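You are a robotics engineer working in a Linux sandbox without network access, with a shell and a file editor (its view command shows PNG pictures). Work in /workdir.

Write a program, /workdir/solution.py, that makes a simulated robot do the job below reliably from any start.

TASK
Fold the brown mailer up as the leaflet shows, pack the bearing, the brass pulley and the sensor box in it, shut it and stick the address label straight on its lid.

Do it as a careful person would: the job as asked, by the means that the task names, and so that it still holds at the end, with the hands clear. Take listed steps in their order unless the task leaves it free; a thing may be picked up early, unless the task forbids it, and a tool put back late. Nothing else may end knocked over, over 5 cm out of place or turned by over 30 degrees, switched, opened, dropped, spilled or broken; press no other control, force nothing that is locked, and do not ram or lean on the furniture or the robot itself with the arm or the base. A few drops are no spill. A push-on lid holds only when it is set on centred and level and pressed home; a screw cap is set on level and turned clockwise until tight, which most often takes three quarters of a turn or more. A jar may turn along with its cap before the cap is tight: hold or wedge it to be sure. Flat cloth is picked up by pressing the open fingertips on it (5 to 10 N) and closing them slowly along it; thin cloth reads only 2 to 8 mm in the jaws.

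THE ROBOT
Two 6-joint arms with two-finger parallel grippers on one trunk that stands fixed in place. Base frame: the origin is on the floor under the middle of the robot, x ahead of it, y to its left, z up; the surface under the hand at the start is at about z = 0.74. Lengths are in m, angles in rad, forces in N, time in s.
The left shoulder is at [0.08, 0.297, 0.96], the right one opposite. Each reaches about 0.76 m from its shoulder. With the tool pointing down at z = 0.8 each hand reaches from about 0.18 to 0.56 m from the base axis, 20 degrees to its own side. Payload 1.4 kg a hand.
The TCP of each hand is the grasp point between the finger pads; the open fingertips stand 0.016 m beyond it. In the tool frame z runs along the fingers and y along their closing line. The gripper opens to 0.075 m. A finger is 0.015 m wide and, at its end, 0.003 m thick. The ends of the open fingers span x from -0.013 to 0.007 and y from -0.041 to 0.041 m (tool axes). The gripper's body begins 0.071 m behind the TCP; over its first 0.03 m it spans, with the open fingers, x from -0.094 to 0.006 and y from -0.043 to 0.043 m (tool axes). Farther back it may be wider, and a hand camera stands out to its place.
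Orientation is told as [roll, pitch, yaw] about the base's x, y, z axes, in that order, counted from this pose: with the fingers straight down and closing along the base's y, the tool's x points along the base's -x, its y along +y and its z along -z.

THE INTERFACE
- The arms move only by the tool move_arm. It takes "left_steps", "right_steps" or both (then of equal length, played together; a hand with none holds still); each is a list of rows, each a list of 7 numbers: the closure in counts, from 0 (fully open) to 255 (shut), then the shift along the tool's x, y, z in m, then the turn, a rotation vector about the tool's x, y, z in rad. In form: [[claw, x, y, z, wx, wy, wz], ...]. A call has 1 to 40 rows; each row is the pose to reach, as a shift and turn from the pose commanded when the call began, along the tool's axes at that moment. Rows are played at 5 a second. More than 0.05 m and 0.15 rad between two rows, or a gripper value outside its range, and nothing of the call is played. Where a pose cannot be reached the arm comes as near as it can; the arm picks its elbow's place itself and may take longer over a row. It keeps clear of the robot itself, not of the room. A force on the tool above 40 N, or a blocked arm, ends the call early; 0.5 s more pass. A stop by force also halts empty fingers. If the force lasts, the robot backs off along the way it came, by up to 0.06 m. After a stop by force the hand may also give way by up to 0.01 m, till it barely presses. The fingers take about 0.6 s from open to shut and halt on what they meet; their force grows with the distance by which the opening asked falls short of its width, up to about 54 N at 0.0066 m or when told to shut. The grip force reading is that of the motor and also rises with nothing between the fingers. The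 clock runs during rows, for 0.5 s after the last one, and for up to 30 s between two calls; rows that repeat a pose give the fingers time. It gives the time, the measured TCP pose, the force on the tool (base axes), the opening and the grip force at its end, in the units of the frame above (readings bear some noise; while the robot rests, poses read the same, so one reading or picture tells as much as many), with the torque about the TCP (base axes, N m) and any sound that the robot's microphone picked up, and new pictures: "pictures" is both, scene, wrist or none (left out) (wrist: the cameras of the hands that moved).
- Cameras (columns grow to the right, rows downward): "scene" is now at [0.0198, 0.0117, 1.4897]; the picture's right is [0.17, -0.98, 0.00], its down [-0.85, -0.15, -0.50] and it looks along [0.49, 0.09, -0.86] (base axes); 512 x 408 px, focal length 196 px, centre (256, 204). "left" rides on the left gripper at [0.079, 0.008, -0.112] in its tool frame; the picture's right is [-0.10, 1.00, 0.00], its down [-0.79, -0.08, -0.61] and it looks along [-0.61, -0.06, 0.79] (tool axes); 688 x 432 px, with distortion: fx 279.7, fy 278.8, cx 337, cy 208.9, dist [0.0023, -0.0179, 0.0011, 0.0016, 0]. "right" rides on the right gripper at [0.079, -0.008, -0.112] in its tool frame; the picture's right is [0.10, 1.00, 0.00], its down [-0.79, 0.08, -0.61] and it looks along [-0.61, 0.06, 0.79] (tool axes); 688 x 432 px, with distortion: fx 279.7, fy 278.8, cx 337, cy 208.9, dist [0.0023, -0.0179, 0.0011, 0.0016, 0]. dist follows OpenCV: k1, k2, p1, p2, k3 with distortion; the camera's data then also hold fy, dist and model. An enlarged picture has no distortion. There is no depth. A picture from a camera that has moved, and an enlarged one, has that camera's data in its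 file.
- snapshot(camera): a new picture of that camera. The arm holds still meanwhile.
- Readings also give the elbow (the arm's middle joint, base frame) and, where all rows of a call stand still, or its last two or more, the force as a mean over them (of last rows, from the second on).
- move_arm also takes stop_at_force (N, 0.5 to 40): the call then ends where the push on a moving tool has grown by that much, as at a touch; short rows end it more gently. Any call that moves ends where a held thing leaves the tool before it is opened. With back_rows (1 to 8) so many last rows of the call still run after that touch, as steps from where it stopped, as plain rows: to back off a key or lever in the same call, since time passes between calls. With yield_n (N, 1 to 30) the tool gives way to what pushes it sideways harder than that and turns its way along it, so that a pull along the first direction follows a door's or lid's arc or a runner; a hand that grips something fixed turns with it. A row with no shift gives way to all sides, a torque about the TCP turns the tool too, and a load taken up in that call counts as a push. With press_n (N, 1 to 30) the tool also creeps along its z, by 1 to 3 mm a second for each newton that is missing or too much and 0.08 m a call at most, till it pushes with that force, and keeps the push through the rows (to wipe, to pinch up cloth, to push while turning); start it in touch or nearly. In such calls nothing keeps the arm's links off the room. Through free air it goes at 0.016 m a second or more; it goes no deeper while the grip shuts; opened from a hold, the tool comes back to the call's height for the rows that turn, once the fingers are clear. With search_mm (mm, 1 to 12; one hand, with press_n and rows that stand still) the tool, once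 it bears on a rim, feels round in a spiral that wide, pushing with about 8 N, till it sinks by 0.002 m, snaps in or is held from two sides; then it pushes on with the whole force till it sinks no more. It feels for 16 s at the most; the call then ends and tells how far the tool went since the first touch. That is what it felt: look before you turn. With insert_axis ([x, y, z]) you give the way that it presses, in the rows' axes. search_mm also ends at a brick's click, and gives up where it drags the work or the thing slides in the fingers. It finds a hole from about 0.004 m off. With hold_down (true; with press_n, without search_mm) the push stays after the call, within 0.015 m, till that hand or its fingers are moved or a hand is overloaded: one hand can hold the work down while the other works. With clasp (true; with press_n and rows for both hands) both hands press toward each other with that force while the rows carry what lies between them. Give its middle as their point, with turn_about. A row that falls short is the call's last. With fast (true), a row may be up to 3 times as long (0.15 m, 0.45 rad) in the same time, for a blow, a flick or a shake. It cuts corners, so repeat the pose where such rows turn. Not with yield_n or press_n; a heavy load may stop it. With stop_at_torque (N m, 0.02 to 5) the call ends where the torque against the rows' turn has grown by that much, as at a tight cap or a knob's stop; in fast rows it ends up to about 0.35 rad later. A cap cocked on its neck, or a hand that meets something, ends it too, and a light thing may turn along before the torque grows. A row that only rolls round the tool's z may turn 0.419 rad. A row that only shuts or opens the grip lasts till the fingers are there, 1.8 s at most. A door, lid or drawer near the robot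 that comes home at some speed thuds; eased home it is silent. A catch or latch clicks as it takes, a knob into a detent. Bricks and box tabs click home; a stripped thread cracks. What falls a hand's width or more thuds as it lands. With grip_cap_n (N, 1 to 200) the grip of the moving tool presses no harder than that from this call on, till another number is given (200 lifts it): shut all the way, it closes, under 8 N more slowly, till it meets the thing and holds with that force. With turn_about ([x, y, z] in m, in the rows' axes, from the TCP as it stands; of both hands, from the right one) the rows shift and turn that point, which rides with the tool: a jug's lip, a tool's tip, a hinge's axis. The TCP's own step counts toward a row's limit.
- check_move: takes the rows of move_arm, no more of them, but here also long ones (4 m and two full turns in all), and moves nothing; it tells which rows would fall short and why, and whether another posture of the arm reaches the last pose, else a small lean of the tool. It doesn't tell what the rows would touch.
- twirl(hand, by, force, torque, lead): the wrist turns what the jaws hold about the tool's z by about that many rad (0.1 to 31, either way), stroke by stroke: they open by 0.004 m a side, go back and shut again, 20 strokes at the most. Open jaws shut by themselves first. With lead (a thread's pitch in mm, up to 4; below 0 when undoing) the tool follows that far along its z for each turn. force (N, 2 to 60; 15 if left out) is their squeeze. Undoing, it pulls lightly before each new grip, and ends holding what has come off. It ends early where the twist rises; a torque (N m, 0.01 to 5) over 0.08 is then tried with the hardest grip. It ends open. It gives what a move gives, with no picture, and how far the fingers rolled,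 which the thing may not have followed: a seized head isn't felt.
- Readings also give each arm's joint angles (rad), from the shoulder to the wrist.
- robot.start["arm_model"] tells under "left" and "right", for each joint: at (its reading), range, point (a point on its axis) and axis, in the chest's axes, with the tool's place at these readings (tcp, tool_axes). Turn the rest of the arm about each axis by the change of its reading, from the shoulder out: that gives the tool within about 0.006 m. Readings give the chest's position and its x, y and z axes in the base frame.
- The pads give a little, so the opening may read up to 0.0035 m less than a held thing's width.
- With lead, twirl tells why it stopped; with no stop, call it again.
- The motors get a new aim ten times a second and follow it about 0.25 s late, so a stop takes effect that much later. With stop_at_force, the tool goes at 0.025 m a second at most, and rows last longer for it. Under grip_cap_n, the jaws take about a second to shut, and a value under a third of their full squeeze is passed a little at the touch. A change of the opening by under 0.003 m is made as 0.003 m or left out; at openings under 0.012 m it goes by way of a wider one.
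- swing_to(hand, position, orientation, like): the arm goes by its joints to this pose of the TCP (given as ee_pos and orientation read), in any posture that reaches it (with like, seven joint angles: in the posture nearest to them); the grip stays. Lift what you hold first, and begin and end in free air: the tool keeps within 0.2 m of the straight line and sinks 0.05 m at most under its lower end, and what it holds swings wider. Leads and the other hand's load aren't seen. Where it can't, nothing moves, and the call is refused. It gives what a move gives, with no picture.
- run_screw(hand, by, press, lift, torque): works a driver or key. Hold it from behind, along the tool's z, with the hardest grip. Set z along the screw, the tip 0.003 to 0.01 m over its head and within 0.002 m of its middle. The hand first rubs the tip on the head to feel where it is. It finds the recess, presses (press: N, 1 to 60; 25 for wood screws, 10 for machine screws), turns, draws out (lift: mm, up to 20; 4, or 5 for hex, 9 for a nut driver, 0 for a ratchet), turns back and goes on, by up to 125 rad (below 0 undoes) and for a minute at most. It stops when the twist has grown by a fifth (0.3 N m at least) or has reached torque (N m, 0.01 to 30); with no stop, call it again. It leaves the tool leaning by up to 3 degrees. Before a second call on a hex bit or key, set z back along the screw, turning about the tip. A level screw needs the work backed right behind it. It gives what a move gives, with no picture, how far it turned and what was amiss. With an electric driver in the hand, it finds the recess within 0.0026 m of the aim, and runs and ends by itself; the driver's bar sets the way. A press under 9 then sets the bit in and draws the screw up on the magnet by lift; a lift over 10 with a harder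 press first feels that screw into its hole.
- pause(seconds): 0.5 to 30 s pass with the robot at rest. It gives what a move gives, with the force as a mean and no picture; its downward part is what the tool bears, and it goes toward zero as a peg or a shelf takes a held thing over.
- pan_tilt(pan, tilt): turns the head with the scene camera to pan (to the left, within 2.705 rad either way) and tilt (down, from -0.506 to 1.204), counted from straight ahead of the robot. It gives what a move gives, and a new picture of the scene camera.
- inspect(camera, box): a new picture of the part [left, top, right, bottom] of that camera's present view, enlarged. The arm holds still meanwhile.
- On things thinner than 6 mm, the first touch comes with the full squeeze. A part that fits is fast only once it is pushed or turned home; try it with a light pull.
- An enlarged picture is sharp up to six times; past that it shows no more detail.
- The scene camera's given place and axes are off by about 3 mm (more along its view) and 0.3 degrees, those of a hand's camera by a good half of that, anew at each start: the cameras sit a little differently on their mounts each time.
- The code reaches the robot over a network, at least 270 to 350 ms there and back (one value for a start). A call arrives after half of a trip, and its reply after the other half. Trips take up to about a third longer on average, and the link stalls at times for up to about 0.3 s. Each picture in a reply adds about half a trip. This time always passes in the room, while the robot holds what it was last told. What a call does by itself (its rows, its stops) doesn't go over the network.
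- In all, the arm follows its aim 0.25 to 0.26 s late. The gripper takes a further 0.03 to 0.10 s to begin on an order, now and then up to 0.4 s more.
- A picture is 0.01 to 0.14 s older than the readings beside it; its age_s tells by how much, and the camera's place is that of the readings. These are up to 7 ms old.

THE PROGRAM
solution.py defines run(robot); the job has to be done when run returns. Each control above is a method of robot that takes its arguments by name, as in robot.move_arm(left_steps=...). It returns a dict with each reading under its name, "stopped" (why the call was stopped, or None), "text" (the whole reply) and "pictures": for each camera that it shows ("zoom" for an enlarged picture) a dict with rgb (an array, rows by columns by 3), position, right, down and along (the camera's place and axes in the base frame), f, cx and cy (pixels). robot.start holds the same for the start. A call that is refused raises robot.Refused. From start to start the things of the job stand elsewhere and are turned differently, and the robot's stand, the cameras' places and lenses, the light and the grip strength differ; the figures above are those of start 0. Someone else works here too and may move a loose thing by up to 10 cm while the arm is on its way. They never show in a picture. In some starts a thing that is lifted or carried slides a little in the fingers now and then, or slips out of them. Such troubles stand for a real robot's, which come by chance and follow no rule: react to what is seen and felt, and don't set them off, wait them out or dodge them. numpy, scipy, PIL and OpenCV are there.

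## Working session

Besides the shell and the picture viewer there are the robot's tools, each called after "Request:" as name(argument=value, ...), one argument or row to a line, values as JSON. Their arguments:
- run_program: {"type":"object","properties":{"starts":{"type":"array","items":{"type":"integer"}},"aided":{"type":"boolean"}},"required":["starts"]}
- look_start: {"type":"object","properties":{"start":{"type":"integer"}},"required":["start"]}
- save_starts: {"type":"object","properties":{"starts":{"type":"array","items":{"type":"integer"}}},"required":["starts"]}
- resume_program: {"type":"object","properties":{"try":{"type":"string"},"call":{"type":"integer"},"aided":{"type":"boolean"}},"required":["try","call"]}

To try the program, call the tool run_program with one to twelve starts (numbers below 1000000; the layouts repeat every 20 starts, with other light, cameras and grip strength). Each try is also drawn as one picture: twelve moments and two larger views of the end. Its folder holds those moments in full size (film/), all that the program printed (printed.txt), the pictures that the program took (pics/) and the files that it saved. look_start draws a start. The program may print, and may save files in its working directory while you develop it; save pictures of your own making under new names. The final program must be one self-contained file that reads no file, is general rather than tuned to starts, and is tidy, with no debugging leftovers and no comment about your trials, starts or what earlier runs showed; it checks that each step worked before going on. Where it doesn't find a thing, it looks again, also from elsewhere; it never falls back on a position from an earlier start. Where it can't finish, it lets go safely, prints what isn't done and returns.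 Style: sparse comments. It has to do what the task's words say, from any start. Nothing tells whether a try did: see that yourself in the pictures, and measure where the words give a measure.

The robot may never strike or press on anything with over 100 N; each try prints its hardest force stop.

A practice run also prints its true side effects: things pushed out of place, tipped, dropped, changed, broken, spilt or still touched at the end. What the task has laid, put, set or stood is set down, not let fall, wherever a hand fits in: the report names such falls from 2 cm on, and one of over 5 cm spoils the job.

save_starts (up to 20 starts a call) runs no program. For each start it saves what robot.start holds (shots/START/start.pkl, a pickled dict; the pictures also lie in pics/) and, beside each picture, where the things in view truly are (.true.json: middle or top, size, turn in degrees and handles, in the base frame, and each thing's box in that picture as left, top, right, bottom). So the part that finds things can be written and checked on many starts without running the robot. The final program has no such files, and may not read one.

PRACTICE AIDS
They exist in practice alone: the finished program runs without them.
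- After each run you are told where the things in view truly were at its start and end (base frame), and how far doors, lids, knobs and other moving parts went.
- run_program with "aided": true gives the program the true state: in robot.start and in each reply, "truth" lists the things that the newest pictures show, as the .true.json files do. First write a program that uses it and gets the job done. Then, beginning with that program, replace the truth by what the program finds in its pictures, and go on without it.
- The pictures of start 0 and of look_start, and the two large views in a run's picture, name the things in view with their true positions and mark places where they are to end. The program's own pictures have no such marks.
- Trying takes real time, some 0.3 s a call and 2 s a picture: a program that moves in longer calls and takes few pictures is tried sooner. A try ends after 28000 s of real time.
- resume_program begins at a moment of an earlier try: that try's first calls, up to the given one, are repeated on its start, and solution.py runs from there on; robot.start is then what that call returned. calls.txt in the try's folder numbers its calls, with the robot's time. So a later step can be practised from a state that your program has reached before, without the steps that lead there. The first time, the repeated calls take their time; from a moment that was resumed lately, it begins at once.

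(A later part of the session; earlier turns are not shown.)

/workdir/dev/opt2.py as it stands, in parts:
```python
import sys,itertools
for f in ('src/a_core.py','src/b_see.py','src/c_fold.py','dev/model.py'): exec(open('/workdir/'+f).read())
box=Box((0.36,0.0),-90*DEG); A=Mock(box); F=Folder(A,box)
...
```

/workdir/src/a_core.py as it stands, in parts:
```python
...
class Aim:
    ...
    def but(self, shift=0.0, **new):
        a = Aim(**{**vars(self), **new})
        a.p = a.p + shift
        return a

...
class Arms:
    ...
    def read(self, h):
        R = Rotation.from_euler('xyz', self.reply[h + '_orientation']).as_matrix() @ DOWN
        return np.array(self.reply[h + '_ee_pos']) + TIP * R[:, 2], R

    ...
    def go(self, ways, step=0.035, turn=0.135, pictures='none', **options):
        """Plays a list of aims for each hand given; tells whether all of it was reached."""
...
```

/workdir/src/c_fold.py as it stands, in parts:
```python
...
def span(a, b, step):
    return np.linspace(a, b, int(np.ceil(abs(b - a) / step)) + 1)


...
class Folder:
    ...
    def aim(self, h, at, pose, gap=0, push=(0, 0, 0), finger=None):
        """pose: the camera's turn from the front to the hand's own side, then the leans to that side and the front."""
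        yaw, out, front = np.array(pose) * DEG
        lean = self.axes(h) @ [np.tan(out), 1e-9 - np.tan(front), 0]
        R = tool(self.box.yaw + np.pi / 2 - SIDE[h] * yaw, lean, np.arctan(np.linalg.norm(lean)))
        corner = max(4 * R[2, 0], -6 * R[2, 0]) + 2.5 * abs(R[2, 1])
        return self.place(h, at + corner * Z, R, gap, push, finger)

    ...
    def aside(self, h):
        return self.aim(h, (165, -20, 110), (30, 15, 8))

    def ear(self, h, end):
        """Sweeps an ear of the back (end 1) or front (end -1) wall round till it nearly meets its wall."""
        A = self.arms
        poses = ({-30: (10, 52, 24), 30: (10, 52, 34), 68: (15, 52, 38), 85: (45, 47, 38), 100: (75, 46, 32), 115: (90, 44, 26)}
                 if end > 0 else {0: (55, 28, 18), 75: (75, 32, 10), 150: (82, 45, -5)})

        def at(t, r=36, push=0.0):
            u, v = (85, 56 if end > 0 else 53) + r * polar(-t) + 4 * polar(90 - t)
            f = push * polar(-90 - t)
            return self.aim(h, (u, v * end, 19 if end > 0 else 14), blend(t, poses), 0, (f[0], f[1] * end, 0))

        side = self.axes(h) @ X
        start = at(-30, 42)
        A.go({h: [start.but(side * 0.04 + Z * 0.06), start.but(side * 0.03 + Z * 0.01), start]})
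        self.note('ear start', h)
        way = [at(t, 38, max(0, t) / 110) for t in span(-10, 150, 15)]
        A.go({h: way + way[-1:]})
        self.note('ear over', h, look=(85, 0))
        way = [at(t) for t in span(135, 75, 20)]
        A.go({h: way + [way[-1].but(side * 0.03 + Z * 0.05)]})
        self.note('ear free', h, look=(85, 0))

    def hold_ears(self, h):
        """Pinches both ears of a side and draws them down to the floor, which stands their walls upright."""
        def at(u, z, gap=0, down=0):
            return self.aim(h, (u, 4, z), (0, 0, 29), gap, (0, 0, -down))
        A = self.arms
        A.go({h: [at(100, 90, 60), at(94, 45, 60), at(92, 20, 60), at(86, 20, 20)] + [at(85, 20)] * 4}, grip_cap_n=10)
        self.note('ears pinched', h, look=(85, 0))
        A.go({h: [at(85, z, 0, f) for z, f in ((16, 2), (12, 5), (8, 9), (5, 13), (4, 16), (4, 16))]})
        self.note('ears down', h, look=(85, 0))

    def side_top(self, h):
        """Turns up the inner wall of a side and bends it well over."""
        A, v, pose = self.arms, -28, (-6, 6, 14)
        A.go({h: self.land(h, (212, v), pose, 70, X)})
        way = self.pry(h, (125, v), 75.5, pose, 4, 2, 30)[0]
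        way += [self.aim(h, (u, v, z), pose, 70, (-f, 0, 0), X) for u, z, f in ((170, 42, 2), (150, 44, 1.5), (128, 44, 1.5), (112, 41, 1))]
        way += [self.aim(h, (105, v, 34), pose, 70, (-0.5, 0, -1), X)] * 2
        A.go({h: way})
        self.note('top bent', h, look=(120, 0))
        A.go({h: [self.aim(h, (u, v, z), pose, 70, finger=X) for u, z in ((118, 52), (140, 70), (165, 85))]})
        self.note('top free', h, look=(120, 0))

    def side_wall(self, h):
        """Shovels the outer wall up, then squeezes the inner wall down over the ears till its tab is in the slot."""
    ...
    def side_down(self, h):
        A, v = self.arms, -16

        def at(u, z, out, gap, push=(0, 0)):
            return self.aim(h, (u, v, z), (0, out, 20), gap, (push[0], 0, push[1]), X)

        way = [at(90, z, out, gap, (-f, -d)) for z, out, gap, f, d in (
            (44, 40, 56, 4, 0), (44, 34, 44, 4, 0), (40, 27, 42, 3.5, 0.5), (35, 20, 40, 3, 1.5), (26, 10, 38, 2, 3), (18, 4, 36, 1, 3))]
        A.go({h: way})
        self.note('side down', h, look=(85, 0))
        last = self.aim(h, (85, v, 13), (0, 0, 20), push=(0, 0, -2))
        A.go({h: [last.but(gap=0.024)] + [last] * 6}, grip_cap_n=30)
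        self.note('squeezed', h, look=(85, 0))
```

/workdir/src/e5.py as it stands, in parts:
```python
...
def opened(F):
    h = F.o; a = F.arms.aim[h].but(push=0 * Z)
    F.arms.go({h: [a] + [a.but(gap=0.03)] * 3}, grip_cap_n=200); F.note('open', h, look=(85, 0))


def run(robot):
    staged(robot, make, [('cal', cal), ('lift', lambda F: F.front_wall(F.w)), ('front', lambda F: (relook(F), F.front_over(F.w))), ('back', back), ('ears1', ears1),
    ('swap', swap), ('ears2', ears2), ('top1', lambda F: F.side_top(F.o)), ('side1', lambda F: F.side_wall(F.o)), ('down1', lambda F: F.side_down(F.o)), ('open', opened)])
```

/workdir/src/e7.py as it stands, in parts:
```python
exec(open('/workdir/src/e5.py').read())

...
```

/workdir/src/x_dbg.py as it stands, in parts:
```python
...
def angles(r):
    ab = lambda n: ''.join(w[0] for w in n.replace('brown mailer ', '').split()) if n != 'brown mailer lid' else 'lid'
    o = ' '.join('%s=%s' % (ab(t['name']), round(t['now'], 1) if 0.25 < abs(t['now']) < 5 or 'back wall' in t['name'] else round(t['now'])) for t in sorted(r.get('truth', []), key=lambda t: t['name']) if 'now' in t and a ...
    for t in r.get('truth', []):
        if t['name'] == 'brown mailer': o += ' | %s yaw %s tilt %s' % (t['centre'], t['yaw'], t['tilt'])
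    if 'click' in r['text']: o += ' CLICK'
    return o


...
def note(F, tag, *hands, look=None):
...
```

Request:
resume_program(
  try="048_start1",
  call=66,
  aided=true,
)

```text
start 1: the program ran to its end; ended at 278 s after 47 calls; force stops 0; side effects: spares box is still touched; spares box right front ear is still touched; spares box right side is still touched; spares box left front ear is still touched; picture: runs/051_start1/film.png
truly, at the start (base frame, m): brown mailer middle [0.371, -0.027, 0.741], turned -99.0 degrees; bearing middle [0.399, 0.262, 0.749], turned -117.0 degrees; brown mailer inside top [0.375, -0.028, 0.743], turned -99.0 degrees; brass pulley middle [0.486, 0.278, 0.753], turned -111.0 degrees; sensor box middle [0.547, 0.114, 0.753], turned 149.0 degrees; address label middle [0.46, -0.329, 0.815], turned -91.0 degrees; brown mailer right front ear middle [0.278, -0.121, 0.741], turned to -0.0 degrees (shut 90.0, open 0.0); brown mailer right outer wall middle [0.353, -0.141, 0.741], turned to -0.0 degrees (shut 90.0, open 0.0); brown mailer right wall top middle [0.348, -0.17, 0.741], turned to -0.0 degrees (shut 90.0, open 0.0); brown mailer front wall middle [0.294, -0.015, 0.741], turned to 0.0 degrees (shut 90.0, open 0.0); brown mailer right inner wall middle [0.343, -0.199, 0.741], turned to -0.0 degrees (shut 90.0, open 0.0); brown mailer right back ear middle [0.43, -0.145, 0.741], turned to 0.0 degrees (shut 90.0, open 0.0); brown mailer left front ear middle [0.313, 0.091, 0.741], turned to -0.0 degrees (shut 90.0, open 0.0); brown mailer back wall middle [0.448, -0.04, 0.741], turned to -0.0 degrees (shut 90.0, open 0.0); brown mailer left inner wall middle [0.399, 0.144, 0.741], turned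 to -0.0 degrees (shut 90.0, open 0.0); brown mailer left wall top middle [0.394, 0.116, 0.741], turned to -0.0 degrees (shut 90.0, open 0.0)
truly, at the end (base frame, m): brown mailer middle [0.413, 0.029, 0.742], turned -89.0 degrees; bearing middle [0.397, 0.254, 0.749], turned -115.0 degrees; brown mailer inside top [0.417, 0.029, 0.743], turned -89.0 degrees; brass pulley middle [0.486, 0.278, 0.753], turned -111.0 degrees; sensor box middle [0.561, 0.112, 0.753], turned 155.0 degrees; address label middle [0.46, -0.329, 0.815], turned -91.0 degrees; brown mailer right front ear middle [0.384, -0.057, 0.767], turned to 88.4 degrees (shut 90.0, open 0.0); brown mailer left front ear middle [0.375, 0.13, 0.767], turned to 42.9 degrees (shut 90.0, open 0.0); brown mailer right outer wall middle [0.415, -0.086, 0.741], turned to 0.1 degrees (shut 90.0, open 0.0); brown mailer right back ear middle [0.453, -0.06, 0.772], turned to 76.4 degrees (shut 90.0, open 0.0); brown mailer left outer wall middle [0.411, 0.144, 0.742], turned to 0.0 degrees (shut 90.0, open 0.0); brown mailer left back ear middle [0.45, 0.118, 0.772], turned to 82.2 degrees (shut 90.0, open 0.0); brown mailer right wall top middle [0.415, -0.115, 0.742], turned to 0.7 degrees (shut 90.0, open 0.0); brown mailer left wall top middle [0.411, 0.174, 0.742], turned to 0.7 degrees (shut 90.0, open 0.0); brown mailer right inner wall middle [0.416, -0.144, 0.742], turned to -0.0 degrees (shut 90.0, open 0.0); brown mailer front wall middle [0.361, 0.029, 0.768], turned to 88.1 degrees (shut 90.0, open 0.0)
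truly, parts that move: brown mailer right front ear turns from 90 (shut) to 0 (open) degrees: -0 at the start, -0 to 162.2 on the way, 88.4 at the end; brown mailer right outer wall turns from 90 (shut) to 0 (open) degrees: -0 at the start, -0.3 to 0.4 on the way, 0.1 at the end; brown mailer right wall top turns from 90 (shut) to 0 (open) degrees: -0 at the start, -0 to 0.9 on the way, 0.7 at the end; brown mailer front wall turns from 90 (shut) to 0 (open) degrees: 0 at the start, 0 to 88.2 on the way, 88.1 at the end; brown mailer right inner wall turns from 90 (shut) to 0 (open) degrees: -0 at the start, -0 to -0 on the way, -0 at the end; brown mailer right back ear turns from 90 (shut) to 0 (open) degrees: 0 at the start, -32.2 to 142.5 on the way, 76.4 at the end; brown mailer left front ear turns from 90 (shut) to 0 (open) degrees: -0 at the start, -1.2 to 153.7 on the way, 42.9 at the end; brown mailer back wall turns from 90 (shut) to 0 (open) degrees: -0 at the start, -0 to 150.2 on the way, 72.7 at the end
```

```bash
cd /workdir && ./lg 051
```

```text
## 051_start1
resumed ears1 mismatch 0.0003 166.0 166.0
 67 [174] ears pinched: r [85 5 19] err [0 1 0] gap 3
 fw=86 rbe=77 rfe=86 rlw=4.0 | [0.413, 0.03, 0.742] yaw -89.0 tilt 0
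 70 [177] ears down: r [83 0 1] err [-2 -4 -2] gap 3
 bw=75.9 fw=88 rbe=77 rfe=88 | [0.413, 0.03, 0.741] yaw -89.0 tilt 0
 relook bw=75.9 fw=88 rbe=77 rfe=88 rlw=4.0 | [0.413, 0.03, 0.742] yaw -89.0 tilt 0
== after swap call 74 real 315
 75 [187] ear start: l [119 82 26] err [0 2 3] gap 0
 76 [192] ear over: l [50 39 31] err [-4 6 7] gap 0
 bw=72.6 fw=88 lbe=154 rbe=76 rfe=88 | [0.413, 0.03, 0.742] yaw -89.0 tilt 0
 78 [196] ear free: l [127 21 72] err [-1 -2 -2] gap 0
 lbe=82 rbe=76 rfe=88 | [0.413, 0.03, 0.742] yaw -89.0 tilt 0
 80 [200] ear start: l [121 -80 16] err [ 2 -2 -1] gap 0
 81 [203] ear over: l [ 54 -36 18] err [ 0 -6 0] gap 0
 fw=88 lbe=82 lfe=154 rbe=76 rfe=88 | [0.413, 0.03, 0.742] yaw -89.0 tilt 0
 83 [206] ear free: l [127 -21 63] err [-2 -1 -5] gap 0
 lbe=82 lfe=82 rbe=76 rfe=88 | [0.413, 0.03, 0.742] yaw -89.0 tilt 0
== after ears2 call 85 real 382
 87 [217] edge: l [142 -21 26] err [-23 4 5] gap 70 r [85 -2 1] err [-2 -4 -3] gap 3
 89 [224] edge: l [143 -21 32] err [-22 4 4] gap 70 r [85 -2 1] err [-2 -4 -3] gap 3
 91 [230] edge: l [143 -21 32] err [-22 4 4] gap 70 r [85 -2 1] err [-2 -4 -3] gap 3
 93 [237] edge: l [143 -22 32] err [-23 3 4] gap 70 r [85 -3 1] err [-2 -4 -3] gap 3
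 95 [244] edge: l [143 -21 33] err [-23 4 5] gap 70 r [85 -3 1] err [-2 -4 -3] gap 3
 96 [248] top bent: l [ 71 -27 55] err [ 0 -2 0] gap 70
 fw=88 lbe=82 lfe=82 rbe=76 rfe=88 | [0.413, 0.029, 0.742] yaw -89.0 tilt 0
 98 [250] top free: l [129 -22 105] err [-2 3 -1] gap 70
 bw=72.7 fw=88 lbe=82 lfe=82 rbe=76 rfe=88 | [0.413, 0.029, 0.742] yaw -89.0 tilt 0
== after top1 call 100 real 492
102 [260] side up: l [ 47 -25 87] err [-13 -6 7] gap 74
 bw=72.7 fw=88 lbe=82 lfe=82 rbe=76 rfe=88 | [0.413, 0.029, 0.742] yaw -89.0 tilt 0
== after side1 call 104 real 520
105 [264] side down: l [ 68 -17 27] err [-4 -1 -2] gap 36
 fw=88 lbe=82 lfe=58 rbe=76 rfe=88 | [0.413, 0.029, 0.741] yaw -89.0 tilt 0
107 [268] squeezed: l [ 86 -19 20] err [ 1 -3 -2] gap 0
 fw=88 lbe=82 lfe=54 rbe=76 rfe=88 | [0.413, 0.029, 0.742] yaw -89.0 tilt 0
== after down1 call 109 real 545
110 [272] open: l [ 84 -16 22] err [-1 0 0] gap 30
 fw=88 lbe=82 lfe=43 rbe=76 rfe=88 | [0.413, 0.029, 0.742] yaw -89.0 tilt 0
== after open call 112 real 555
```

```bash
cd /workdir && ./wz 051 s 4 0.75 "-13:-5"
```

```text
(no output)
```

View /tmp/m.png

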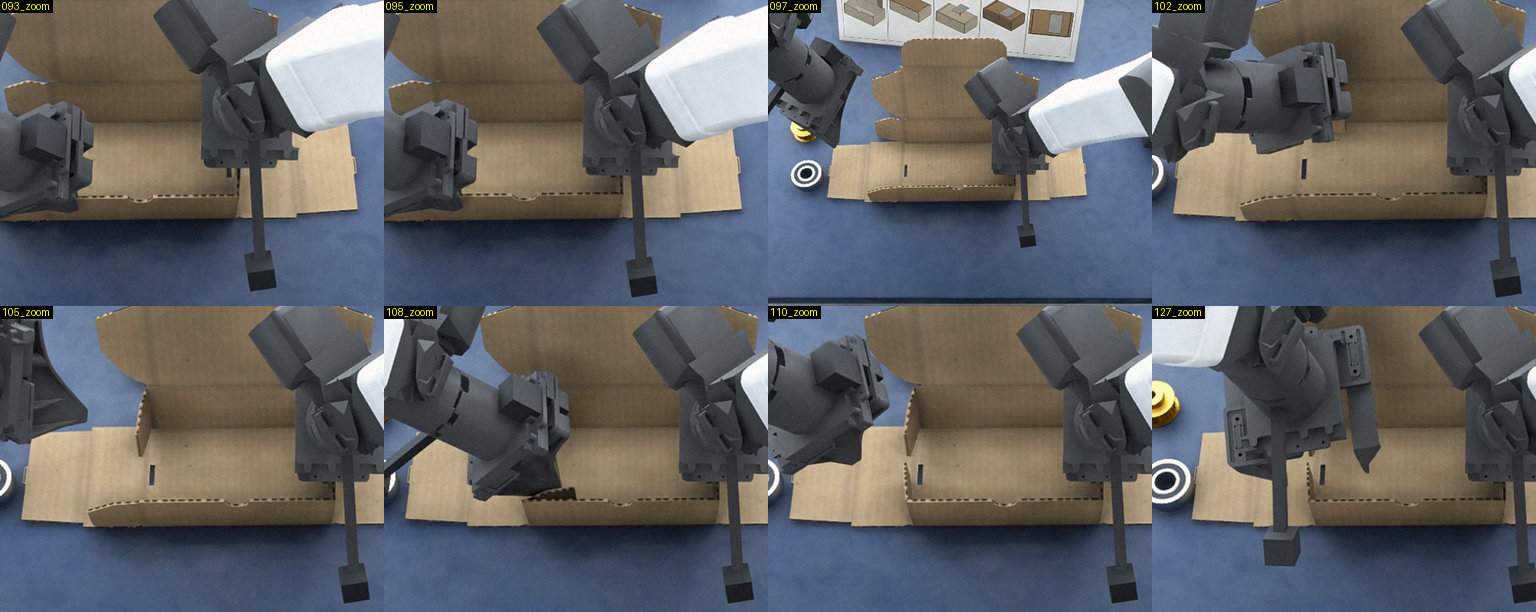

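```bash
cd /workdir && python3 - <<'EOF'
s=open('src/c_fold.py').read()
a=s.index("    def hold_ears(self, h):")
s=s[:a]+'''    def upright(self, h):
        """Pulls the back wall upright by its ear."""
        def at(u, v, z, gap=0, push=(0, 0)):
            return self.aim(h, (u, v, z), (0, 0, 37), gap, (0, *push))
        A = self.arms
        A.go({h: [at(100, 10, 90, 60), at(94, 22, 50, 60), at(92, 26, 29, 60), at(86, 26, 29, 20)] + [at(85, 26, 29)] * 4}, grip_cap_n=10)
        self.note('ear pinched', h, look=(85, 0))
        A.go({h: [at(85, 22, 24, 0, (-1, -2)), at(85, 19, 20, 0, (-2, -4))] + [at(85, 18, 18, 0, (-2, -5))] * 2})
        self.note('ear down', h, look=(85, 0))
        A.go({h: [at(85, 18, 19)] + [at(85, 18, 19, 30)] * 3 + [at(85, 0, 85, 30)]}, grip_cap_n=200)
        self.note('let go', h, look=(85, 0))

'''+s[a:]
s=s.replace('''        A.go({h: [last.but(gap=0.024)] + [last] * 6}, grip_cap_n=30)''','''        A.go({h: [last.but(gap=0.024)] + [last] * 6}, grip_cap_n=200)''')
open('src/c_fold.py','w').write(s)
s=open('src/e5.py').read()
s=s[:s.index("    ('swap', swap)")]+'''    ('upright', lambda F: F.upright(F.w)), ('top1', lambda F: F.side_top(F.w)), ('side1', lambda F: F.side_wall(F.w)), ('down1', lambda F: F.side_down(F.w)), ('open', opened)])
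'''
s=s.replace("h = F.o; a = F.arms.aim[h]","h = F.w; a = F.arms.aim[h]")
open('src/e5.py','w').write(s)
EOF
./mk e5
```

```text
smoke ok: == after open call 113 real 7
```

Request:
resume_program(
  try="048_start1",
  call=66,
  aided=true,
)

```text
start 1: the program ran to its end; ended at 223 s after 28 calls; force stops 0; side effects: spares box front is still touched; spares box right inner is still touched; picture: runs/052_start1/film.png
truly, at the start (base frame, m): brown mailer middle [0.371, -0.027, 0.741], turned -99.0 degrees; bearing middle [0.399, 0.262, 0.749], turned -117.0 degrees; brown mailer inside top [0.375, -0.028, 0.743], turned -99.0 degrees; brass pulley middle [0.486, 0.278, 0.753], turned -111.0 degrees; sensor box middle [0.547, 0.114, 0.753], turned 149.0 degrees; address label middle [0.46, -0.329, 0.815], turned -91.0 degrees; brown mailer right front ear middle [0.278, -0.121, 0.741], turned to -0.0 degrees (shut 90.0, open 0.0); brown mailer right outer wall middle [0.353, -0.141, 0.741], turned to -0.0 degrees (shut 90.0, open 0.0); brown mailer right wall top middle [0.348, -0.17, 0.741], turned to -0.0 degrees (shut 90.0, open 0.0); brown mailer front wall middle [0.294, -0.015, 0.741], turned to 0.0 degrees (shut 90.0, open 0.0); brown mailer right inner wall middle [0.343, -0.199, 0.741], turned to -0.0 degrees (shut 90.0, open 0.0); brown mailer right back ear middle [0.43, -0.145, 0.741], turned to 0.0 degrees (shut 90.0, open 0.0); brown mailer left front ear middle [0.313, 0.091, 0.741], turned to -0.0 degrees (shut 90.0, open 0.0); brown mailer back wall middle [0.448, -0.04, 0.741], turned to -0.0 degrees (shut 90.0, open 0.0); brown mailer left inner wall middle [0.399, 0.144, 0.741], turned to -0.0 degrees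 (shut 90.0, open 0.0); brown mailer left wall top middle [0.394, 0.116, 0.741], turned to -0.0 degrees (shut 90.0, open 0.0)
truly, at the end (base frame, m): brown mailer middle [0.414, 0.03, 0.742], turned -89.0 degrees; brown mailer inside top [0.418, 0.03, 0.743], turned -89.0 degrees; brass pulley middle [0.486, 0.278, 0.753], turned -111.0 degrees; sensor box middle [0.561, 0.112, 0.753], turned 155.0 degrees; address label middle [0.46, -0.329, 0.815], turned -91.0 degrees; brown mailer right front ear middle [0.384, -0.056, 0.768], turned to 89.3 degrees (shut 90.0, open 0.0); brown mailer right outer wall middle [0.415, -0.059, 0.768], turned to 88.8 degrees (shut 90.0, open 0.0); brown mailer right inner wall middle [0.415, -0.047, 0.772], turned to 96.3 degrees (shut 90.0, open 0.0); brown mailer right wall top middle [0.415, -0.056, 0.796], turned to 69.4 degrees (shut 90.0, open 0.0); brown mailer left front ear middle [0.359, 0.136, 0.766], turned to -1.1 degrees (shut 90.0, open 0.0); brown mailer right back ear middle [0.448, -0.055, 0.769], turned to 89.2 degrees (shut 90.0, open 0.0); brown mailer front wall middle [0.36, 0.029, 0.768], turned to 85.6 degrees (shut 90.0, open 0.0); brown mailer left outer wall middle [0.412, 0.145, 0.742], turned to 0.6 degrees (shut 90.0, open 0.0); brown mailer left wall top middle [0.412, 0.175, 0.742], turned to 0.9 degrees (shut 90.0, open 0.0); brown mailer back wall middle [0.469, 0.03, 0.768], turned to 82.1 degrees (shut 90.0, open 0.0); brown mailer right lid wing middle [0.478, -0.066, 0.845], turned to 3.9 degrees (shut 90.0, open 0.0)
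truly, parts that move: brown mailer right front ear turns from 90 (shut) to 0 (open) degrees: -0 at the start, -0 to 90.5 on the way, 89.3 at the end; brown mailer right outer wall turns from 90 (shut) to 0 (open) degrees: -0 at the start, -0 to 90.5 on the way, 88.8 at the end; brown mailer right wall top turns from 90 (shut) to 0 (open) degrees: -0 at the start, -0 to 98.7 on the way, 69.4 at the end; brown mailer front wall turns from 90 (shut) to 0 (open) degrees: 0 at the start, 0 to 85.9 on the way, 85.6 at the end; brown mailer right inner wall turns from 90 (shut) to 0 (open) degrees: -0 at the start, -0 to 111.4 on the way, 96.3 at the end; brown mailer right back ear turns from 90 (shut) to 0 (open) degrees: 0 at the start, 0 to 90.2 on the way, 89.2 at the end; brown mailer left front ear turns from 90 (shut) to 0 (open) degrees: -0 at the start, -1.1 to -0 on the way, -1.1 at the end; brown mailer back wall turns from 90 (shut) to 0 (open) degrees: -0 at the start, -0 to 85.6 on the way, 82.1 at the end
```

```bash
cd /workdir && ./lg 052
```

```text
## 052_start1
resumed ears1 mismatch 0.0003 166.0 166.0
 67 [174] ear pinched: r [83 26 29] err [-2 0 0] gap 3
 bw=76.0 fw=86 rbe=88 rfe=86 rlw=4.0 | [0.413, 0.03, 0.742] yaw -89.0 tilt 0
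 70 [177] ear down: r [80 16 20] err [-5 -2 2] gap 3
 bw=85.6 fw=86 lbe=-15 rbe=89 rfe=86 rlw=4.0 | [0.413, 0.03, 0.741] yaw -89.0 tilt 0
 72 [180] let go: r [85 0 83] err [ 0 0 -2] gap 30
 fw=86 lbe=-15 rbe=77 rfe=83 rlw=4.0 | [0.413, 0.029, 0.742] yaw -89.0 tilt 0
== after upright call 74 real 57
 76 [189] edge: r [162 -26 9] err [-3 -1 -2] gap 70 l [ 63 -59 27] err [ 5 0 -3] gap 3
 77 [193] top bent: r [ 77 -25 40] err [7 0 1] gap 70
 bw=85.6 fw=86 lbe=-15 rbe=77 rfe=86 riw=36 rlw=3.9 rwt=99 | [0.413, 0.03, 0.742] yaw -89.0 tilt 0
 79 [195] top free: r [131 -24 90] err [0 1 0] gap 70
 fw=86 lbe=-15 rbe=77 rfe=86 riw=16 rlw=3.9 rwt=50 | [0.413, 0.03, 0.742] yaw -89.0 tilt 0
== after top1 call 81 real 107
 83 [206] side up: r [ 58 -23 67] err [-2 -4 -1] gap 73
 fw=86 lbe=-15 rbe=90 rfe=90 riw=16 rlw=3.9 row=90 rwt=50 | [0.413, 0.03, 0.742] yaw -89.0 tilt 0
== after side1 call 85 real 147
 86 [210] side down: r [ 68 -19 21] err [-4 -3 3] gap 34
 bw=81.5 fw=86 lbe=-15 rbe=90 rfe=90 riw=72 rlw=3.9 row=90 rwt=73 | [0.414, 0.03, 0.742] yaw -89.0 tilt 0
 88 [213] squeezed: r [ 82 -18 13] err [-3 -2 2] gap 9
 bw=82.1 fw=86 lbe=-15 rbe=90 rfe=90 riw=111 rlw=3.9 row=90 rwt=69 | [0.414, 0.03, 0.742] yaw -89.0 tilt 0
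== after down1 call 90 real 178
 91 [217] open: r [ 83 -17 14] err [-2 -1 2] gap 30
 bw=82.1 fw=86 lbe=-15 rbe=89 rfe=89 riw=97 rlw=3.9 row=89 rwt=69 | [0.414, 0.03, 0.742] yaw -89.0 tilt 0
== after open call 93 real 192
```

```bash
cd /workdir && python3 - <<'EOF'
s=open('src/c_fold.py').read()
a=s.index("    def upright(self, h):"); b=s.index("    def side_top(self, h):")
s=s[:a]+'''    def hold_ears(self, h):
        """Pulls the back wall upright by its ear, then pinches both ears and presses them down on the floor."""
        def at(u, v, z, front, gap=0, push=(0, 0)):
            return self.aim(h, (u, v, z), (0, 0, front), gap, (0, *push))
        A = self.arms
        way = [at(100, 10, 90, 37, 60), at(94, 22, 50, 37, 60), at(92, 26, 29, 37, 60), at(86, 26, 29, 37, 20)] + [at(85, 26, 29, 37)] * 4
        way += [at(85, 22, 24, 37, 0, (-1, -2)), at(85, 19, 20, 37, 0, (-2, -4))] + [at(85, 17, 17, 37, 0, (-3, -6))] * 2
        A.go({h: way}, grip_cap_n=12)
        self.note('ear down', h, look=(85, 0))
        A.go({h: [at(85, 18, 19, 37)] + [at(88, 18, 19, 37, 34)] * 2 + [at(88, 10, 12, 29, 34), at(85, 10, 12, 29, 16)] + [at(85, 10, 12, 29)] * 4})
        self.note('ears pinched', h, look=(85, 0))
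        A.go({h: [at(85, 10, z, 29, 0, (0, -f)) for z, f in ((10, 4), (7, 9), (5, 13), (4, 17), (4, 17))]})
        A.go({h: [A.aim[h]] * 2}, grip_cap_n=200)
        self.note('ears down', h, look=(85, 0))

    def let_go(self, h, gap=0.03, by=0.07):
        a = self.arms.aim[h].but(push=0 * Z, twist=0 * Z)
        self.arms.go({h: [a] + [a.but(gap=gap)] * 3 + [a.but(-a.R[:, 2] * by, gap=gap), self.aside(h)]}, grip_cap_n=200)

'''+s[b:]
s=s.replace("way = [at(t, 38, max(0, t) / 110) for t in span(-10, 150, 15)]","way = [at(t, 38, max(0, t / 110, (t - 110) / 16)) for t in span(-10, 156, 15)]")
open('src/c_fold.py','w').write(s)
s=open('src/e5.py').read()
s=s[:s.index("    ('upright'")]+'''    ('swap', swap), ('ears2', ears2), ('held', lambda F: (F.hold_ears(F.o), F.let_go(F.w))), ('again', lambda F: F.ear(F.w, 1)), ('top1', lambda F: F.side_top(F.w)), ('side1', lambda F: F.side_wall(F.w)), ('down1', lambda F: F.side_down(F.w)), ('open', opened)])
'''
open('src/e5.py','w').write(s)
EOF
./mk e5
```

```text
smoke ok: == after open call 141 real 8
```

Request:
resume_program(
  try="051_start1",
  call=85,
  aided=true,
)

```text
start 1: the program ran to its end; ended at 287 s after 35 calls; force stops 0; side effects: spares box is still touched; spares box left front ear is still touched; spares box left back ear is still touched; spares box right inner is still touched; picture: runs/053_start1/film.png
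truly, at the start (base frame, m): brown mailer middle [0.371, -0.027, 0.741], turned -99.0 degrees; bearing middle [0.399, 0.262, 0.749], turned -117.0 degrees; brown mailer inside top [0.375, -0.028, 0.743], turned -99.0 degrees; brass pulley middle [0.486, 0.278, 0.753], turned -111.0 degrees; sensor box middle [0.547, 0.114, 0.753], turned 149.0 degrees; address label middle [0.46, -0.329, 0.815], turned -91.0 degrees; brown mailer right front ear middle [0.278, -0.121, 0.741], turned to -0.0 degrees (shut 90.0, open 0.0); brown mailer right outer wall middle [0.353, -0.141, 0.741], turned to -0.0 degrees (shut 90.0, open 0.0); brown mailer right wall top middle [0.348, -0.17, 0.741], turned to -0.0 degrees (shut 90.0, open 0.0); brown mailer front wall middle [0.294, -0.015, 0.741], turned to 0.0 degrees (shut 90.0, open 0.0); brown mailer right inner wall middle [0.343, -0.199, 0.741], turned to -0.0 degrees (shut 90.0, open 0.0); brown mailer right back ear middle [0.43, -0.145, 0.741], turned to 0.0 degrees (shut 90.0, open 0.0); brown mailer left front ear middle [0.313, 0.091, 0.741], turned to -0.0 degrees (shut 90.0, open 0.0); brown mailer back wall middle [0.448, -0.04, 0.741], turned to -0.0 degrees (shut 90.0, open 0.0); brown mailer left inner wall middle [0.399, 0.144, 0.741], turned to -0.0 degrees (shut 90.0, open 0.0); brown mailer left wall top middle [0.394, 0.116, 0.741], turned to -0.0 degrees (shut 90.0, open 0.0)
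truly, at the end (base frame, m): brown mailer middle [0.412, 0.033, 0.741], turned -91.0 degrees; bearing middle [0.399, 0.262, 0.749], turned -117.0 degrees; brown mailer inside top [0.416, 0.033, 0.743], turned -91.0 degrees; sensor box middle [0.561, 0.112, 0.753], turned 155.0 degrees; address label middle [0.46, -0.329, 0.815], turned -91.0 degrees; brown mailer right front ear middle [0.381, -0.052, 0.767], turned to 89.4 degrees (shut 90.0, open 0.0); brown mailer right outer wall middle [0.41, -0.056, 0.768], turned to 88.9 degrees (shut 90.0, open 0.0); brown mailer right inner wall middle [0.41, -0.044, 0.772], turned to 99.2 degrees (shut 90.0, open 0.0); brown mailer left front ear middle [0.384, 0.117, 0.767], turned to 92.9 degrees (shut 90.0, open 0.0); brown mailer right wall top middle [0.41, -0.053, 0.796], turned to 67.5 degrees (shut 90.0, open 0.0); brown mailer left back ear middle [0.447, 0.116, 0.77], turned to 92.4 degrees (shut 90.0, open 0.0); brown mailer left outer wall middle [0.414, 0.148, 0.742], turned to 0.9 degrees (shut 90.0, open 0.0); brown mailer right back ear middle [0.444, -0.053, 0.77], turned to 89.2 degrees (shut 90.0, open 0.0); brown mailer left wall top middle [0.415, 0.178, 0.742], turned to 0.8 degrees (shut 90.0, open 0.0); brown mailer front wall middle [0.36, 0.034, 0.768], turned to 89.4 degrees (shut 90.0, open 0.0); brown mailer left inner wall middle [0.415, 0.207, 0.743], turned to 0.2 degrees (shut 90.0, open 0.0)
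truly, parts that move: brown mailer right front ear turns from 90 (shut) to 0 (open) degrees: -0 at the start, -0 to 90 on the way, 89.4 at the end; brown mailer right outer wall turns from 90 (shut) to 0 (open) degrees: -0 at the start, -0 to 90.5 on the way, 88.9 at the end; brown mailer right wall top turns from 90 (shut) to 0 (open) degrees: -0 at the start, -0 to 93.5 on the way, 67.5 at the end; brown mailer front wall turns from 90 (shut) to 0 (open) degrees: 0 at the start, 0 to 89.4 on the way, 89.4 at the end; brown mailer right inner wall turns from 90 (shut) to 0 (open) degrees: -0 at the start, -0 to 111.1 on the way, 99.2 at the end; brown mailer right back ear turns from 90 (shut) to 0 (open) degrees: 0 at the start, 0 to 167.8 on the way, 89.2 at the end; brown mailer left front ear turns from 90 (shut) to 0 (open) degrees: -0 at the start, -1.1 to 153.7 on the way, 92.9 at the end; brown mailer back wall turns from 90 (shut) to 0 (open) degrees: -0 at the start, -0 to 81.2 on the way, 81.2 at the end
```

```bash
cd /workdir && ./lg 053
```

```text
## 053_start1
resumed ears2 mismatch 0.0003 208.0 208.0
 86 [215] ear down: l [86 -8 5] err [ 1 -25 -16] gap 3
 bw=72.7 fw=88 lbe=82 lfe=89 rbe=76 rfe=88 | [0.413, 0.03, 0.741] yaw -89.0 tilt 0
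 89 [221] ears pinched: l [85 10 16] err [0 0 1] gap 2
 fw=88 lbe=89 lfe=89 rbe=76 rfe=88 | [0.414, 0.029, 0.742] yaw -90.0 tilt 0
 92 [225] ears down: l [87 3 4] err [ 2 -7 -2] gap 2
 bw=80.0 fw=88 lbe=89 lfe=89 rbe=76 rfe=88 | [0.414, 0.029, 0.741] yaw -89.0 tilt 0
== after held call 94 real 180
 95 [233] ear start: r [119 82 24] err [0 2 4] gap 0
 96 [238] ear over: r [49 52 35] err [-3 15 14] gap 0
 bw=80.1 fw=88 lbe=89 lfe=89 rbe=168 rfe=86 rlw=3.9 | [0.414, 0.029, 0.741] yaw -89.0 tilt 0
 98 [242] ear free: r [127 21 70] err [-1 -1 -1] gap 0
 fw=88 lbe=89 lfe=89 rbe=90 rfe=86 rlw=3.9 | [0.414, 0.029, 0.741] yaw -89.0 tilt 0
== after again call 100 real 224
102 [252] edge: r [163 -25 10] err [-3 0 -1] gap 71 l [87 3 4] err [ 2 -7 -3] gap 2
103 [256] top bent: r [ 78 -25 41] err [7 0 2] gap 70
 bw=80.4 fw=89 lbe=90 lfe=90 rbe=90 rfe=86 riw=40 rwt=94 | [0.413, 0.03, 0.741] yaw -90.0 tilt 0
105 [258] top free: r [127 -24 90] err [-3 1 1] gap 70
 bw=80.4 fw=89 lbe=90 lfe=90 rbe=90 rfe=86 riw=19 rlw=3.9 rwt=48 | [0.413, 0.03, 0.741] yaw -90.0 tilt 0
== after top1 call 107 real 271
109 [269] side up: r [ 56 -23 69] err [-4 -3 2] gap 73
 fw=89 lbe=92 lfe=93 rbe=90 rfe=90 riw=19 rlw=3.9 row=90 rwt=48 | [0.412, 0.033, 0.742] yaw -91.0 tilt 0
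== after side1 call 111 real 304
112 [274] side down: r [ 65 -18 19] err [-7 -2 2] gap 36
 bw=81.1 fw=89 lbe=92 lfe=93 rbe=90 rfe=90 riw=75 row=90 rwt=70 | [0.411, 0.033, 0.741] yaw -91.0 tilt 0
114 [277] squeezed: r [ 81 -16 11] err [-4 0 0] gap 9
 bw=81.2 fw=89 lbe=92 lfe=93 rbe=90 rfe=90 riw=111 row=90 rwt=69 | [0.412, 0.033, 0.741] yaw -91.0 tilt 0
== after down1 call 116 real 333
117 [281] open: r [ 81 -15 13] err [-4 1 2] gap 30
 bw=81.2 fw=89 lbe=92 lfe=93 rbe=89 rfe=89 riw=99 row=89 rwt=67 | [0.412, 0.033, 0.741] yaw -91.0 tilt 0
== after open call 119 real 345
```

```bash
cd /workdir && python3 - <<'EOF'
s=open('src/c_fold.py').read()
a=s.index("    def hold_ears(self, h):"); b=s.index("    def let_go(self")
s=s[:a]+'''    def hold_ears(self, h):
        """Pinches both ears of a side and strokes them down to the floor, which stands their walls upright."""
        def at(u, z, gap=0, down=0):
            return self.aim(h, (u, 11, z), (0, 0, 29), gap, (0, 0, -down))
        A = self.arms
        way = [at(100, 90, 60), at(94, 45, 60), at(92, 13, 60), at(86, 13, 20)]
        for stroke in range(3):
            A.go({h: way + [at(85, 13)] * 4}, grip_cap_n=12)
            A.go({h: [at(85, z, 0, f) for z, f in ((10, 4), (7, 9), (5, 13), (4, 17), (4, 17))]})
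            self.note('ears down', h, look=(85, 0))
            way = [at(85, 4, 0, 3), at(85, 4, 14), at(85, 4, 14), at(85, 13, 14)]
        A.go({h: [A.aim[h]] * 2}, grip_cap_n=200)

'''+s[b:]
open('src/c_fold.py','w').write(s)
EOF
./mk e5
```

```text
smoke ok: == after open call 147 real 8
```

Request:
resume_program(
  try="051_start1",
  call=85,
  aided=true,
)

```text
start 1: the program ran to its end; ended at 291 s after 38 calls; force stops 1, the hardest at 40 N; side effects: spares box left front ear is still touched; spares box left back ear is still touched; spares box right inner is still touched; picture: runs/054_start1/film.png
truly, at the start (base frame, m): brown mailer middle [0.371, -0.027, 0.741], turned -99.0 degrees; bearing middle [0.399, 0.262, 0.749], turned -117.0 degrees; brown mailer inside top [0.375, -0.028, 0.743], turned -99.0 degrees; brass pulley middle [0.486, 0.278, 0.753], turned -111.0 degrees; sensor box middle [0.547, 0.114, 0.753], turned 149.0 degrees; address label middle [0.46, -0.329, 0.815], turned -91.0 degrees; brown mailer right front ear middle [0.278, -0.121, 0.741], turned to -0.0 degrees (shut 90.0, open 0.0); brown mailer right outer wall middle [0.353, -0.141, 0.741], turned to -0.0 degrees (shut 90.0, open 0.0); brown mailer right wall top middle [0.348, -0.17, 0.741], turned to -0.0 degrees (shut 90.0, open 0.0); brown mailer front wall middle [0.294, -0.015, 0.741], turned to 0.0 degrees (shut 90.0, open 0.0); brown mailer right inner wall middle [0.343, -0.199, 0.741], turned to -0.0 degrees (shut 90.0, open 0.0); brown mailer right back ear middle [0.43, -0.145, 0.741], turned to 0.0 degrees (shut 90.0, open 0.0); brown mailer left front ear middle [0.313, 0.091, 0.741], turned to -0.0 degrees (shut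 90.0, open 0.0); brown mailer back wall middle [0.448, -0.04, 0.741], turned to -0.0 degrees (shut 90.0, open 0.0); brown mailer left inner wall middle [0.399, 0.144, 0.741], turned to -0.0 degrees (shut 90.0, open 0.0); brown mailer left wall top middle [0.394, 0.116, 0.741], turned to -0.0 degrees (shut 90.0, open 0.0)
truly, at the end (base frame, m): brown mailer middle [0.413, 0.031, 0.742], turned -90.0 degrees; bearing middle [0.399, 0.262, 0.749], turned -117.0 degrees; brown mailer inside top [0.417, 0.031, 0.743], turned -90.0 degrees; brass pulley middle [0.486, 0.278, 0.753], turned -111.0 degrees; sensor box middle [0.561, 0.112, 0.753], turned 155.0 degrees; address label middle [0.46, -0.329, 0.815], turned -91.0 degrees; brown mailer right front ear middle [0.382, -0.054, 0.767], turned to 89.3 degrees (shut 90.0, open 0.0); brown mailer right outer wall middle [0.412, -0.058, 0.768], turned to 88.6 degrees (shut 90.0, open 0.0); brown mailer right inner wall middle [0.412, -0.044, 0.772], turned to 92.4 degrees (shut 90.0, open 0.0); brown mailer left front ear middle [0.383, 0.116, 0.767], turned to 91.2 degrees (shut 90.0, open 0.0); brown mailer right wall top middle [0.412, -0.055, 0.796], turned to 70.5 degrees (shut 90.0, open 0.0); brown mailer left back ear middle [0.446, 0.115, 0.77], turned to 90.8 degrees (shut 90.0, open 0.0); brown mailer left outer wall middle [0.414, 0.146, 0.742], turned to 0.8 degrees (shut 90.0, open 0.0); brown mailer left wall top middle [0.414, 0.176, 0.742], turned to 0.9 degrees (shut 90.0, open 0.0); brown mailer front wall middle [0.36, 0.032, 0.768], turned to 88.4 degrees (shut 90.0, open 0.0); brown mailer left inner wall middle [0.414, 0.205, 0.743], turned to 0.2 degrees (shut 90.0, open 0.0)
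truly, parts that move: brown mailer right front ear turns from 90 (shut) to 0 (open) degrees: -0 at the start, -0 to 90 on the way, 89.3 at the end; brown mailer right outer wall turns from 90 (shut) to 0 (open) degrees: -0 at the start, -0 to 90.5 on the way, 88.6 at the end; brown mailer right wall top turns from 90 (shut) to 0 (open) degrees: -0 at the start, -0 to 102.5 on the way, 70.5 at the end; brown mailer front wall turns from 90 (shut) to 0 (open) degrees: 0 at the start, 0 to 89.4 on the way, 88.4 at the end; brown mailer right inner wall turns from 90 (shut) to 0 (open) degrees: -0 at the start, -0 to 110.6 on the way, 92.4 at the end; brown mailer right back ear turns from 90 (shut) to 0 (open) degrees: 0 at the start, 0 to 166.6 on the way, 89.1 at the end; brown mailer left front ear turns from 90 (shut) to 0 (open) degrees: -0 at the start, -0 to 93.2 on the way, 91.2 at the end; brown mailer back wall turns from 90 (shut) to 0 (open) degrees: -0 at the start, -0 to 80.8 on the way, 80.8 at the end
```

```bash
cd /workdir && ./lg 054
```

```text
## 054_start1
resumed ears2 mismatch 0.0003 208.0 208.0
 87 [218] ears down: l [87 5 8] err [ 2 -6 1] gap 2
 lbe=90 lfe=90 rbe=76 rfe=88 | [0.413, 0.03, 0.741] yaw -89.0 tilt 0
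 91 [224] ears down: l [87 4 6] err [ 2 -7 -1] gap 3
 lbe=90 lfe=90 rbe=76 rfe=88 | [0.413, 0.03, 0.741] yaw -89.0 tilt 0
 94 [230] ears down: l [87 4 6] err [ 2 -7 -1] gap 3
 lbe=90 lfe=90 rbe=75 rfe=88 | [0.413, 0.03, 0.741] yaw -89.0 tilt 0
== after held call 97 real 89
 98 [239] ear start: r [118 80 23] err [-1 0 3] gap 0
 99 [244] ear over: r [48 51 35] err [-4 14 14] gap 0
 bw=80.5 lbe=89 lfe=89 rbe=166 rfe=86 rlw=3.9 | [0.413, 0.029, 0.742] yaw -89.0 tilt 0
101 [249] ear free: r [126 24 71] err [-2 2 0] gap 0
 lbe=89 lfe=89 rbe=89 rfe=86 rlw=3.9 | [0.414, 0.029, 0.741] yaw -89.0 tilt 0
== after again call 103 real 132
105 [259] edge: r [163 -26 11] err [-3 -1 0] gap 71 l [88 4 5] err [ 3 -7 -2] gap 2
106 [262] top bent: r [ 80 -26 39] err [ 9 -1 0] gap 71
 lbe=90 lfe=90 rbe=89 rfe=86 riw=29 rwt=102 | [0.413, 0.03, 0.741] yaw -90.0 tilt 0
108 [264] top free: r [129 -22 90] err [-1 2 0] gap 70
 bw=80.8 fw=89 lbe=90 lfe=90 rfe=86 riw=14 rlw=3.9 | [0.413, 0.03, 0.742] yaw -90.0 tilt 0
== after top1 call 110 real 180
112 [275] side up: r [ 55 -24 70] err [-5 -5 2] gap 75
 lbe=92 lfe=93 rbe=90 rfe=90 riw=13 row=90 rwt=53 | [0.411, 0.034, 0.742] yaw -91.0 tilt 0
== after side1 call 114 real 212
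115 [280] side down: r [ 67 -18 19] err [-5 -2 2] gap 34
 fw=89 lbe=93 lfe=93 rbe=90 rfe=90 riw=70 row=90 rwt=77 | [0.411, 0.034, 0.741] yaw -92.0 tilt 0
!! stopped in row 2 (left hand): the force on the tool passed its limit at 40 N (the readings are from after the stop); the commanded pose is now the measured one []
117 [282] squeezed: r [ 81 -15 16] err [0 0 0] gap 9
 fw=88 lbe=91 lfe=92 rbe=90 rfe=90 riw=110 row=90 rwt=70 | [0.413, 0.032, 0.742] yaw -91.0 tilt 0
== after down1 call 119 real 238
120 [286] open: r [ 80 -15 16] err [-1 0 0] gap 30
 fw=88 lbe=91 lfe=91 rbe=89 rfe=89 riw=93 row=89 rwt=70 | [0.413, 0.031, 0.742] yaw -91.0 tilt 0
== after open call 122 real 249
```

```bash
cd /workdir && python3 - <<'EOF'
s=open('src/e5.py').read()
s=s.replace("('top1',","('upright', upright), ('top1',")
s+='''

def upright(F):
    h, A = F.w, F.arms
    def at(u, v, z, gap=0, push=(0, 0)):
        return F.aim(h, (u, v, z), (0, 0, 40), gap, (0, *push))
    A.go({F.o: [A.aim[F.o].but(push=-Z * 12)] * 2}, grip_cap_n=8)
    A.go({h: [at(100, 10, 90, 50), at(90, 22, 50, 50), at(87, 28, 27, 50), at(85, 28, 27, 20)] + [at(85, 28, 27)] * 4}, grip_cap_n=20)
    for f in (4, 8, 12):
        A.go({h: [at(85, 24, 22, 0, (-f / 3, -f))] * 3})
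        F.note('ear down', h, F.o, look=(85, 0))
    A.go({h: [at(85, 22, 20)] + [at(85, 22, 20, 30)] * 3 + [at(85, 0, 85, 30)]}, grip_cap_n=200)
    F.note('let go', h, look=(85, 0))
'''
open('src/e5.py','w').write(s)
s=open('src/x_dbg.py').read()
s=s.replace("    if 'click' in r['text']: o += ' CLICK'\n    return o","""    if 'bw=' not in o:
        m = [t for t in r.get('truth', []) if t['name'] == 'brown mailer']
        for t in r.get('truth', []):
            if 'back ear' in t['name'] and t['now'] > 70 and m: o += ' (be z %.0f)' % (t['centre'][2] * 1000 - 740); break
    if 'click' in r['text']: o += ' CLICK'
    return o""")
open('src/x_dbg.py','w').write(s)
EOF
./mk e5
```

```text
smoke ok: == after open call 158 real 9
```

Request:
resume_program(
  try="054_start1",
  call=103,
  aided=true,
)

```text
start 1: the program ran to its end; ended at 313 s after 32 calls; force stops 2, the hardest at 40 N; side effects: spares box is still touched; spares box right front ear is still touched; spares box left front ear is still touched; spares box left back ear is still touched; spares box right roll is still touched; spares box right inner is still touched; picture: runs/055_start1/film.png
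truly, at the start (base frame, m): brown mailer middle [0.371, -0.027, 0.741], turned -99.0 degrees; bearing middle [0.399, 0.262, 0.749], turned -117.0 degrees; brown mailer inside top [0.375, -0.028, 0.743], turned -99.0 degrees; brass pulley middle [0.486, 0.278, 0.753], turned -111.0 degrees; sensor box middle [0.547, 0.114, 0.753], turned 149.0 degrees; address label middle [0.46, -0.329, 0.815], turned -91.0 degrees; brown mailer right front ear middle [0.278, -0.121, 0.741], turned to -0.0 degrees (shut 90.0, open 0.0); brown mailer right outer wall middle [0.353, -0.141, 0.741], turned to -0.0 degrees (shut 90.0, open 0.0); brown mailer right wall top middle [0.348, -0.17, 0.741], turned to -0.0 degrees (shut 90.0, open 0.0); brown mailer front wall middle [0.294, -0.015, 0.741], turned to 0.0 degrees (shut 90.0, open 0.0); brown mailer right inner wall middle [0.343, -0.199, 0.741], turned to -0.0 degrees (shut 90.0, open 0.0); brown mailer right back ear middle [0.43, -0.145, 0.741], turned to 0.0 degrees (shut 90.0, open 0.0); brown mailer left front ear middle [0.313, 0.091, 0.741], turned to -0.0 degrees (shut 90.0, open 0.0); brown mailer back wall middle [0.448, -0.04, 0.741], turned to -0.0 degrees (shut 90.0, open 0.0); brown mailer left inner wall middle [0.399, 0.144, 0.741], turned to -0.0 degrees (shut 90.0, open 0.0); brown mailer left wall top middle [0.394, 0.116, 0.741], turned to -0.0 degrees (shut 90.0, open 0.0)
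truly, at the end (base frame, m): brown mailer middle [0.419, 0.046, 0.743], turned -89.0 degrees; bearing middle [0.398, 0.273, 0.749], turned -107.0 degrees; brown mailer inside top [0.423, 0.046, 0.744], turned -89.0 degrees; sensor box middle [0.561, 0.112, 0.753], turned 155.0 degrees; address label middle [0.46, -0.329, 0.815], turned -91.0 degrees; brown mailer right front ear middle [0.389, -0.042, 0.769], turned to 84.0 degrees (shut 90.0, open 0.0); brown mailer left front ear middle [0.386, 0.129, 0.771], turned to 92.0 degrees (shut 90.0, open 0.0); brown mailer right wall top middle [0.421, -0.069, 0.791], turned to 28.9 degrees (shut 90.0, open 0.0); brown mailer right outer wall middle [0.421, -0.056, 0.764], turned to 60.6 degrees (shut 90.0, open 0.0); brown mailer left back ear middle [0.449, 0.13, 0.772], turned to 91.8 degrees (shut 90.0, open 0.0); brown mailer left outer wall middle [0.417, 0.161, 0.745], turned to 0.3 degrees (shut 90.0, open 0.0); brown mailer right inner wall middle [0.421, -0.065, 0.819], turned to 11.5 degrees (shut 90.0, open 0.0); brown mailer right back ear middle [0.453, -0.039, 0.769], turned to 89.1 degrees (shut 90.0, open 0.0); brown mailer left wall top middle [0.416, 0.191, 0.745], turned to 0.5 degrees (shut 90.0, open 0.0); brown mailer left inner wall middle [0.415, 0.22, 0.746], turned to 0.2 degrees (shut 90.0, open 0.0); brown mailer front wall middle [0.365, 0.045, 0.769], turned to 84.5 degrees (shut 90.0, open 0.0)
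truly, parts that move: brown mailer right front ear turns from 90 (shut) to 0 (open) degrees: -0 at the start, -0 to 142.8 on the way, 84 at the end; brown mailer right outer wall turns from 90 (shut) to 0 (open) degrees: -0 at the start, -0 to 90.4 on the way, 60.6 at the end; brown mailer right wall top turns from 90 (shut) to 0 (open) degrees: -0 at the start, -0 to 82.8 on the way, 28.9 at the end; brown mailer front wall turns from 90 (shut) to 0 (open) degrees: 0 at the start, 0 to 89.2 on the way, 84.5 at the end; brown mailer right inner wall turns from 90 (shut) to 0 (open) degrees: -0 at the start, -0 to 29.9 on the way, 11.5 at the end; brown mailer right back ear turns from 90 (shut) to 0 (open) degrees: 0 at the start, 0 to 166.6 on the way, 89.1 at the end; brown mailer left front ear turns from 90 (shut) to 0 (open) degrees: -0 at the start, -0 to 92.6 on the way, 92 at the end; brown mailer back wall turns from 90 (shut) to 0 (open) degrees: -0 at the start, -0 to 83.6 on the way, 83.6 at the end
```

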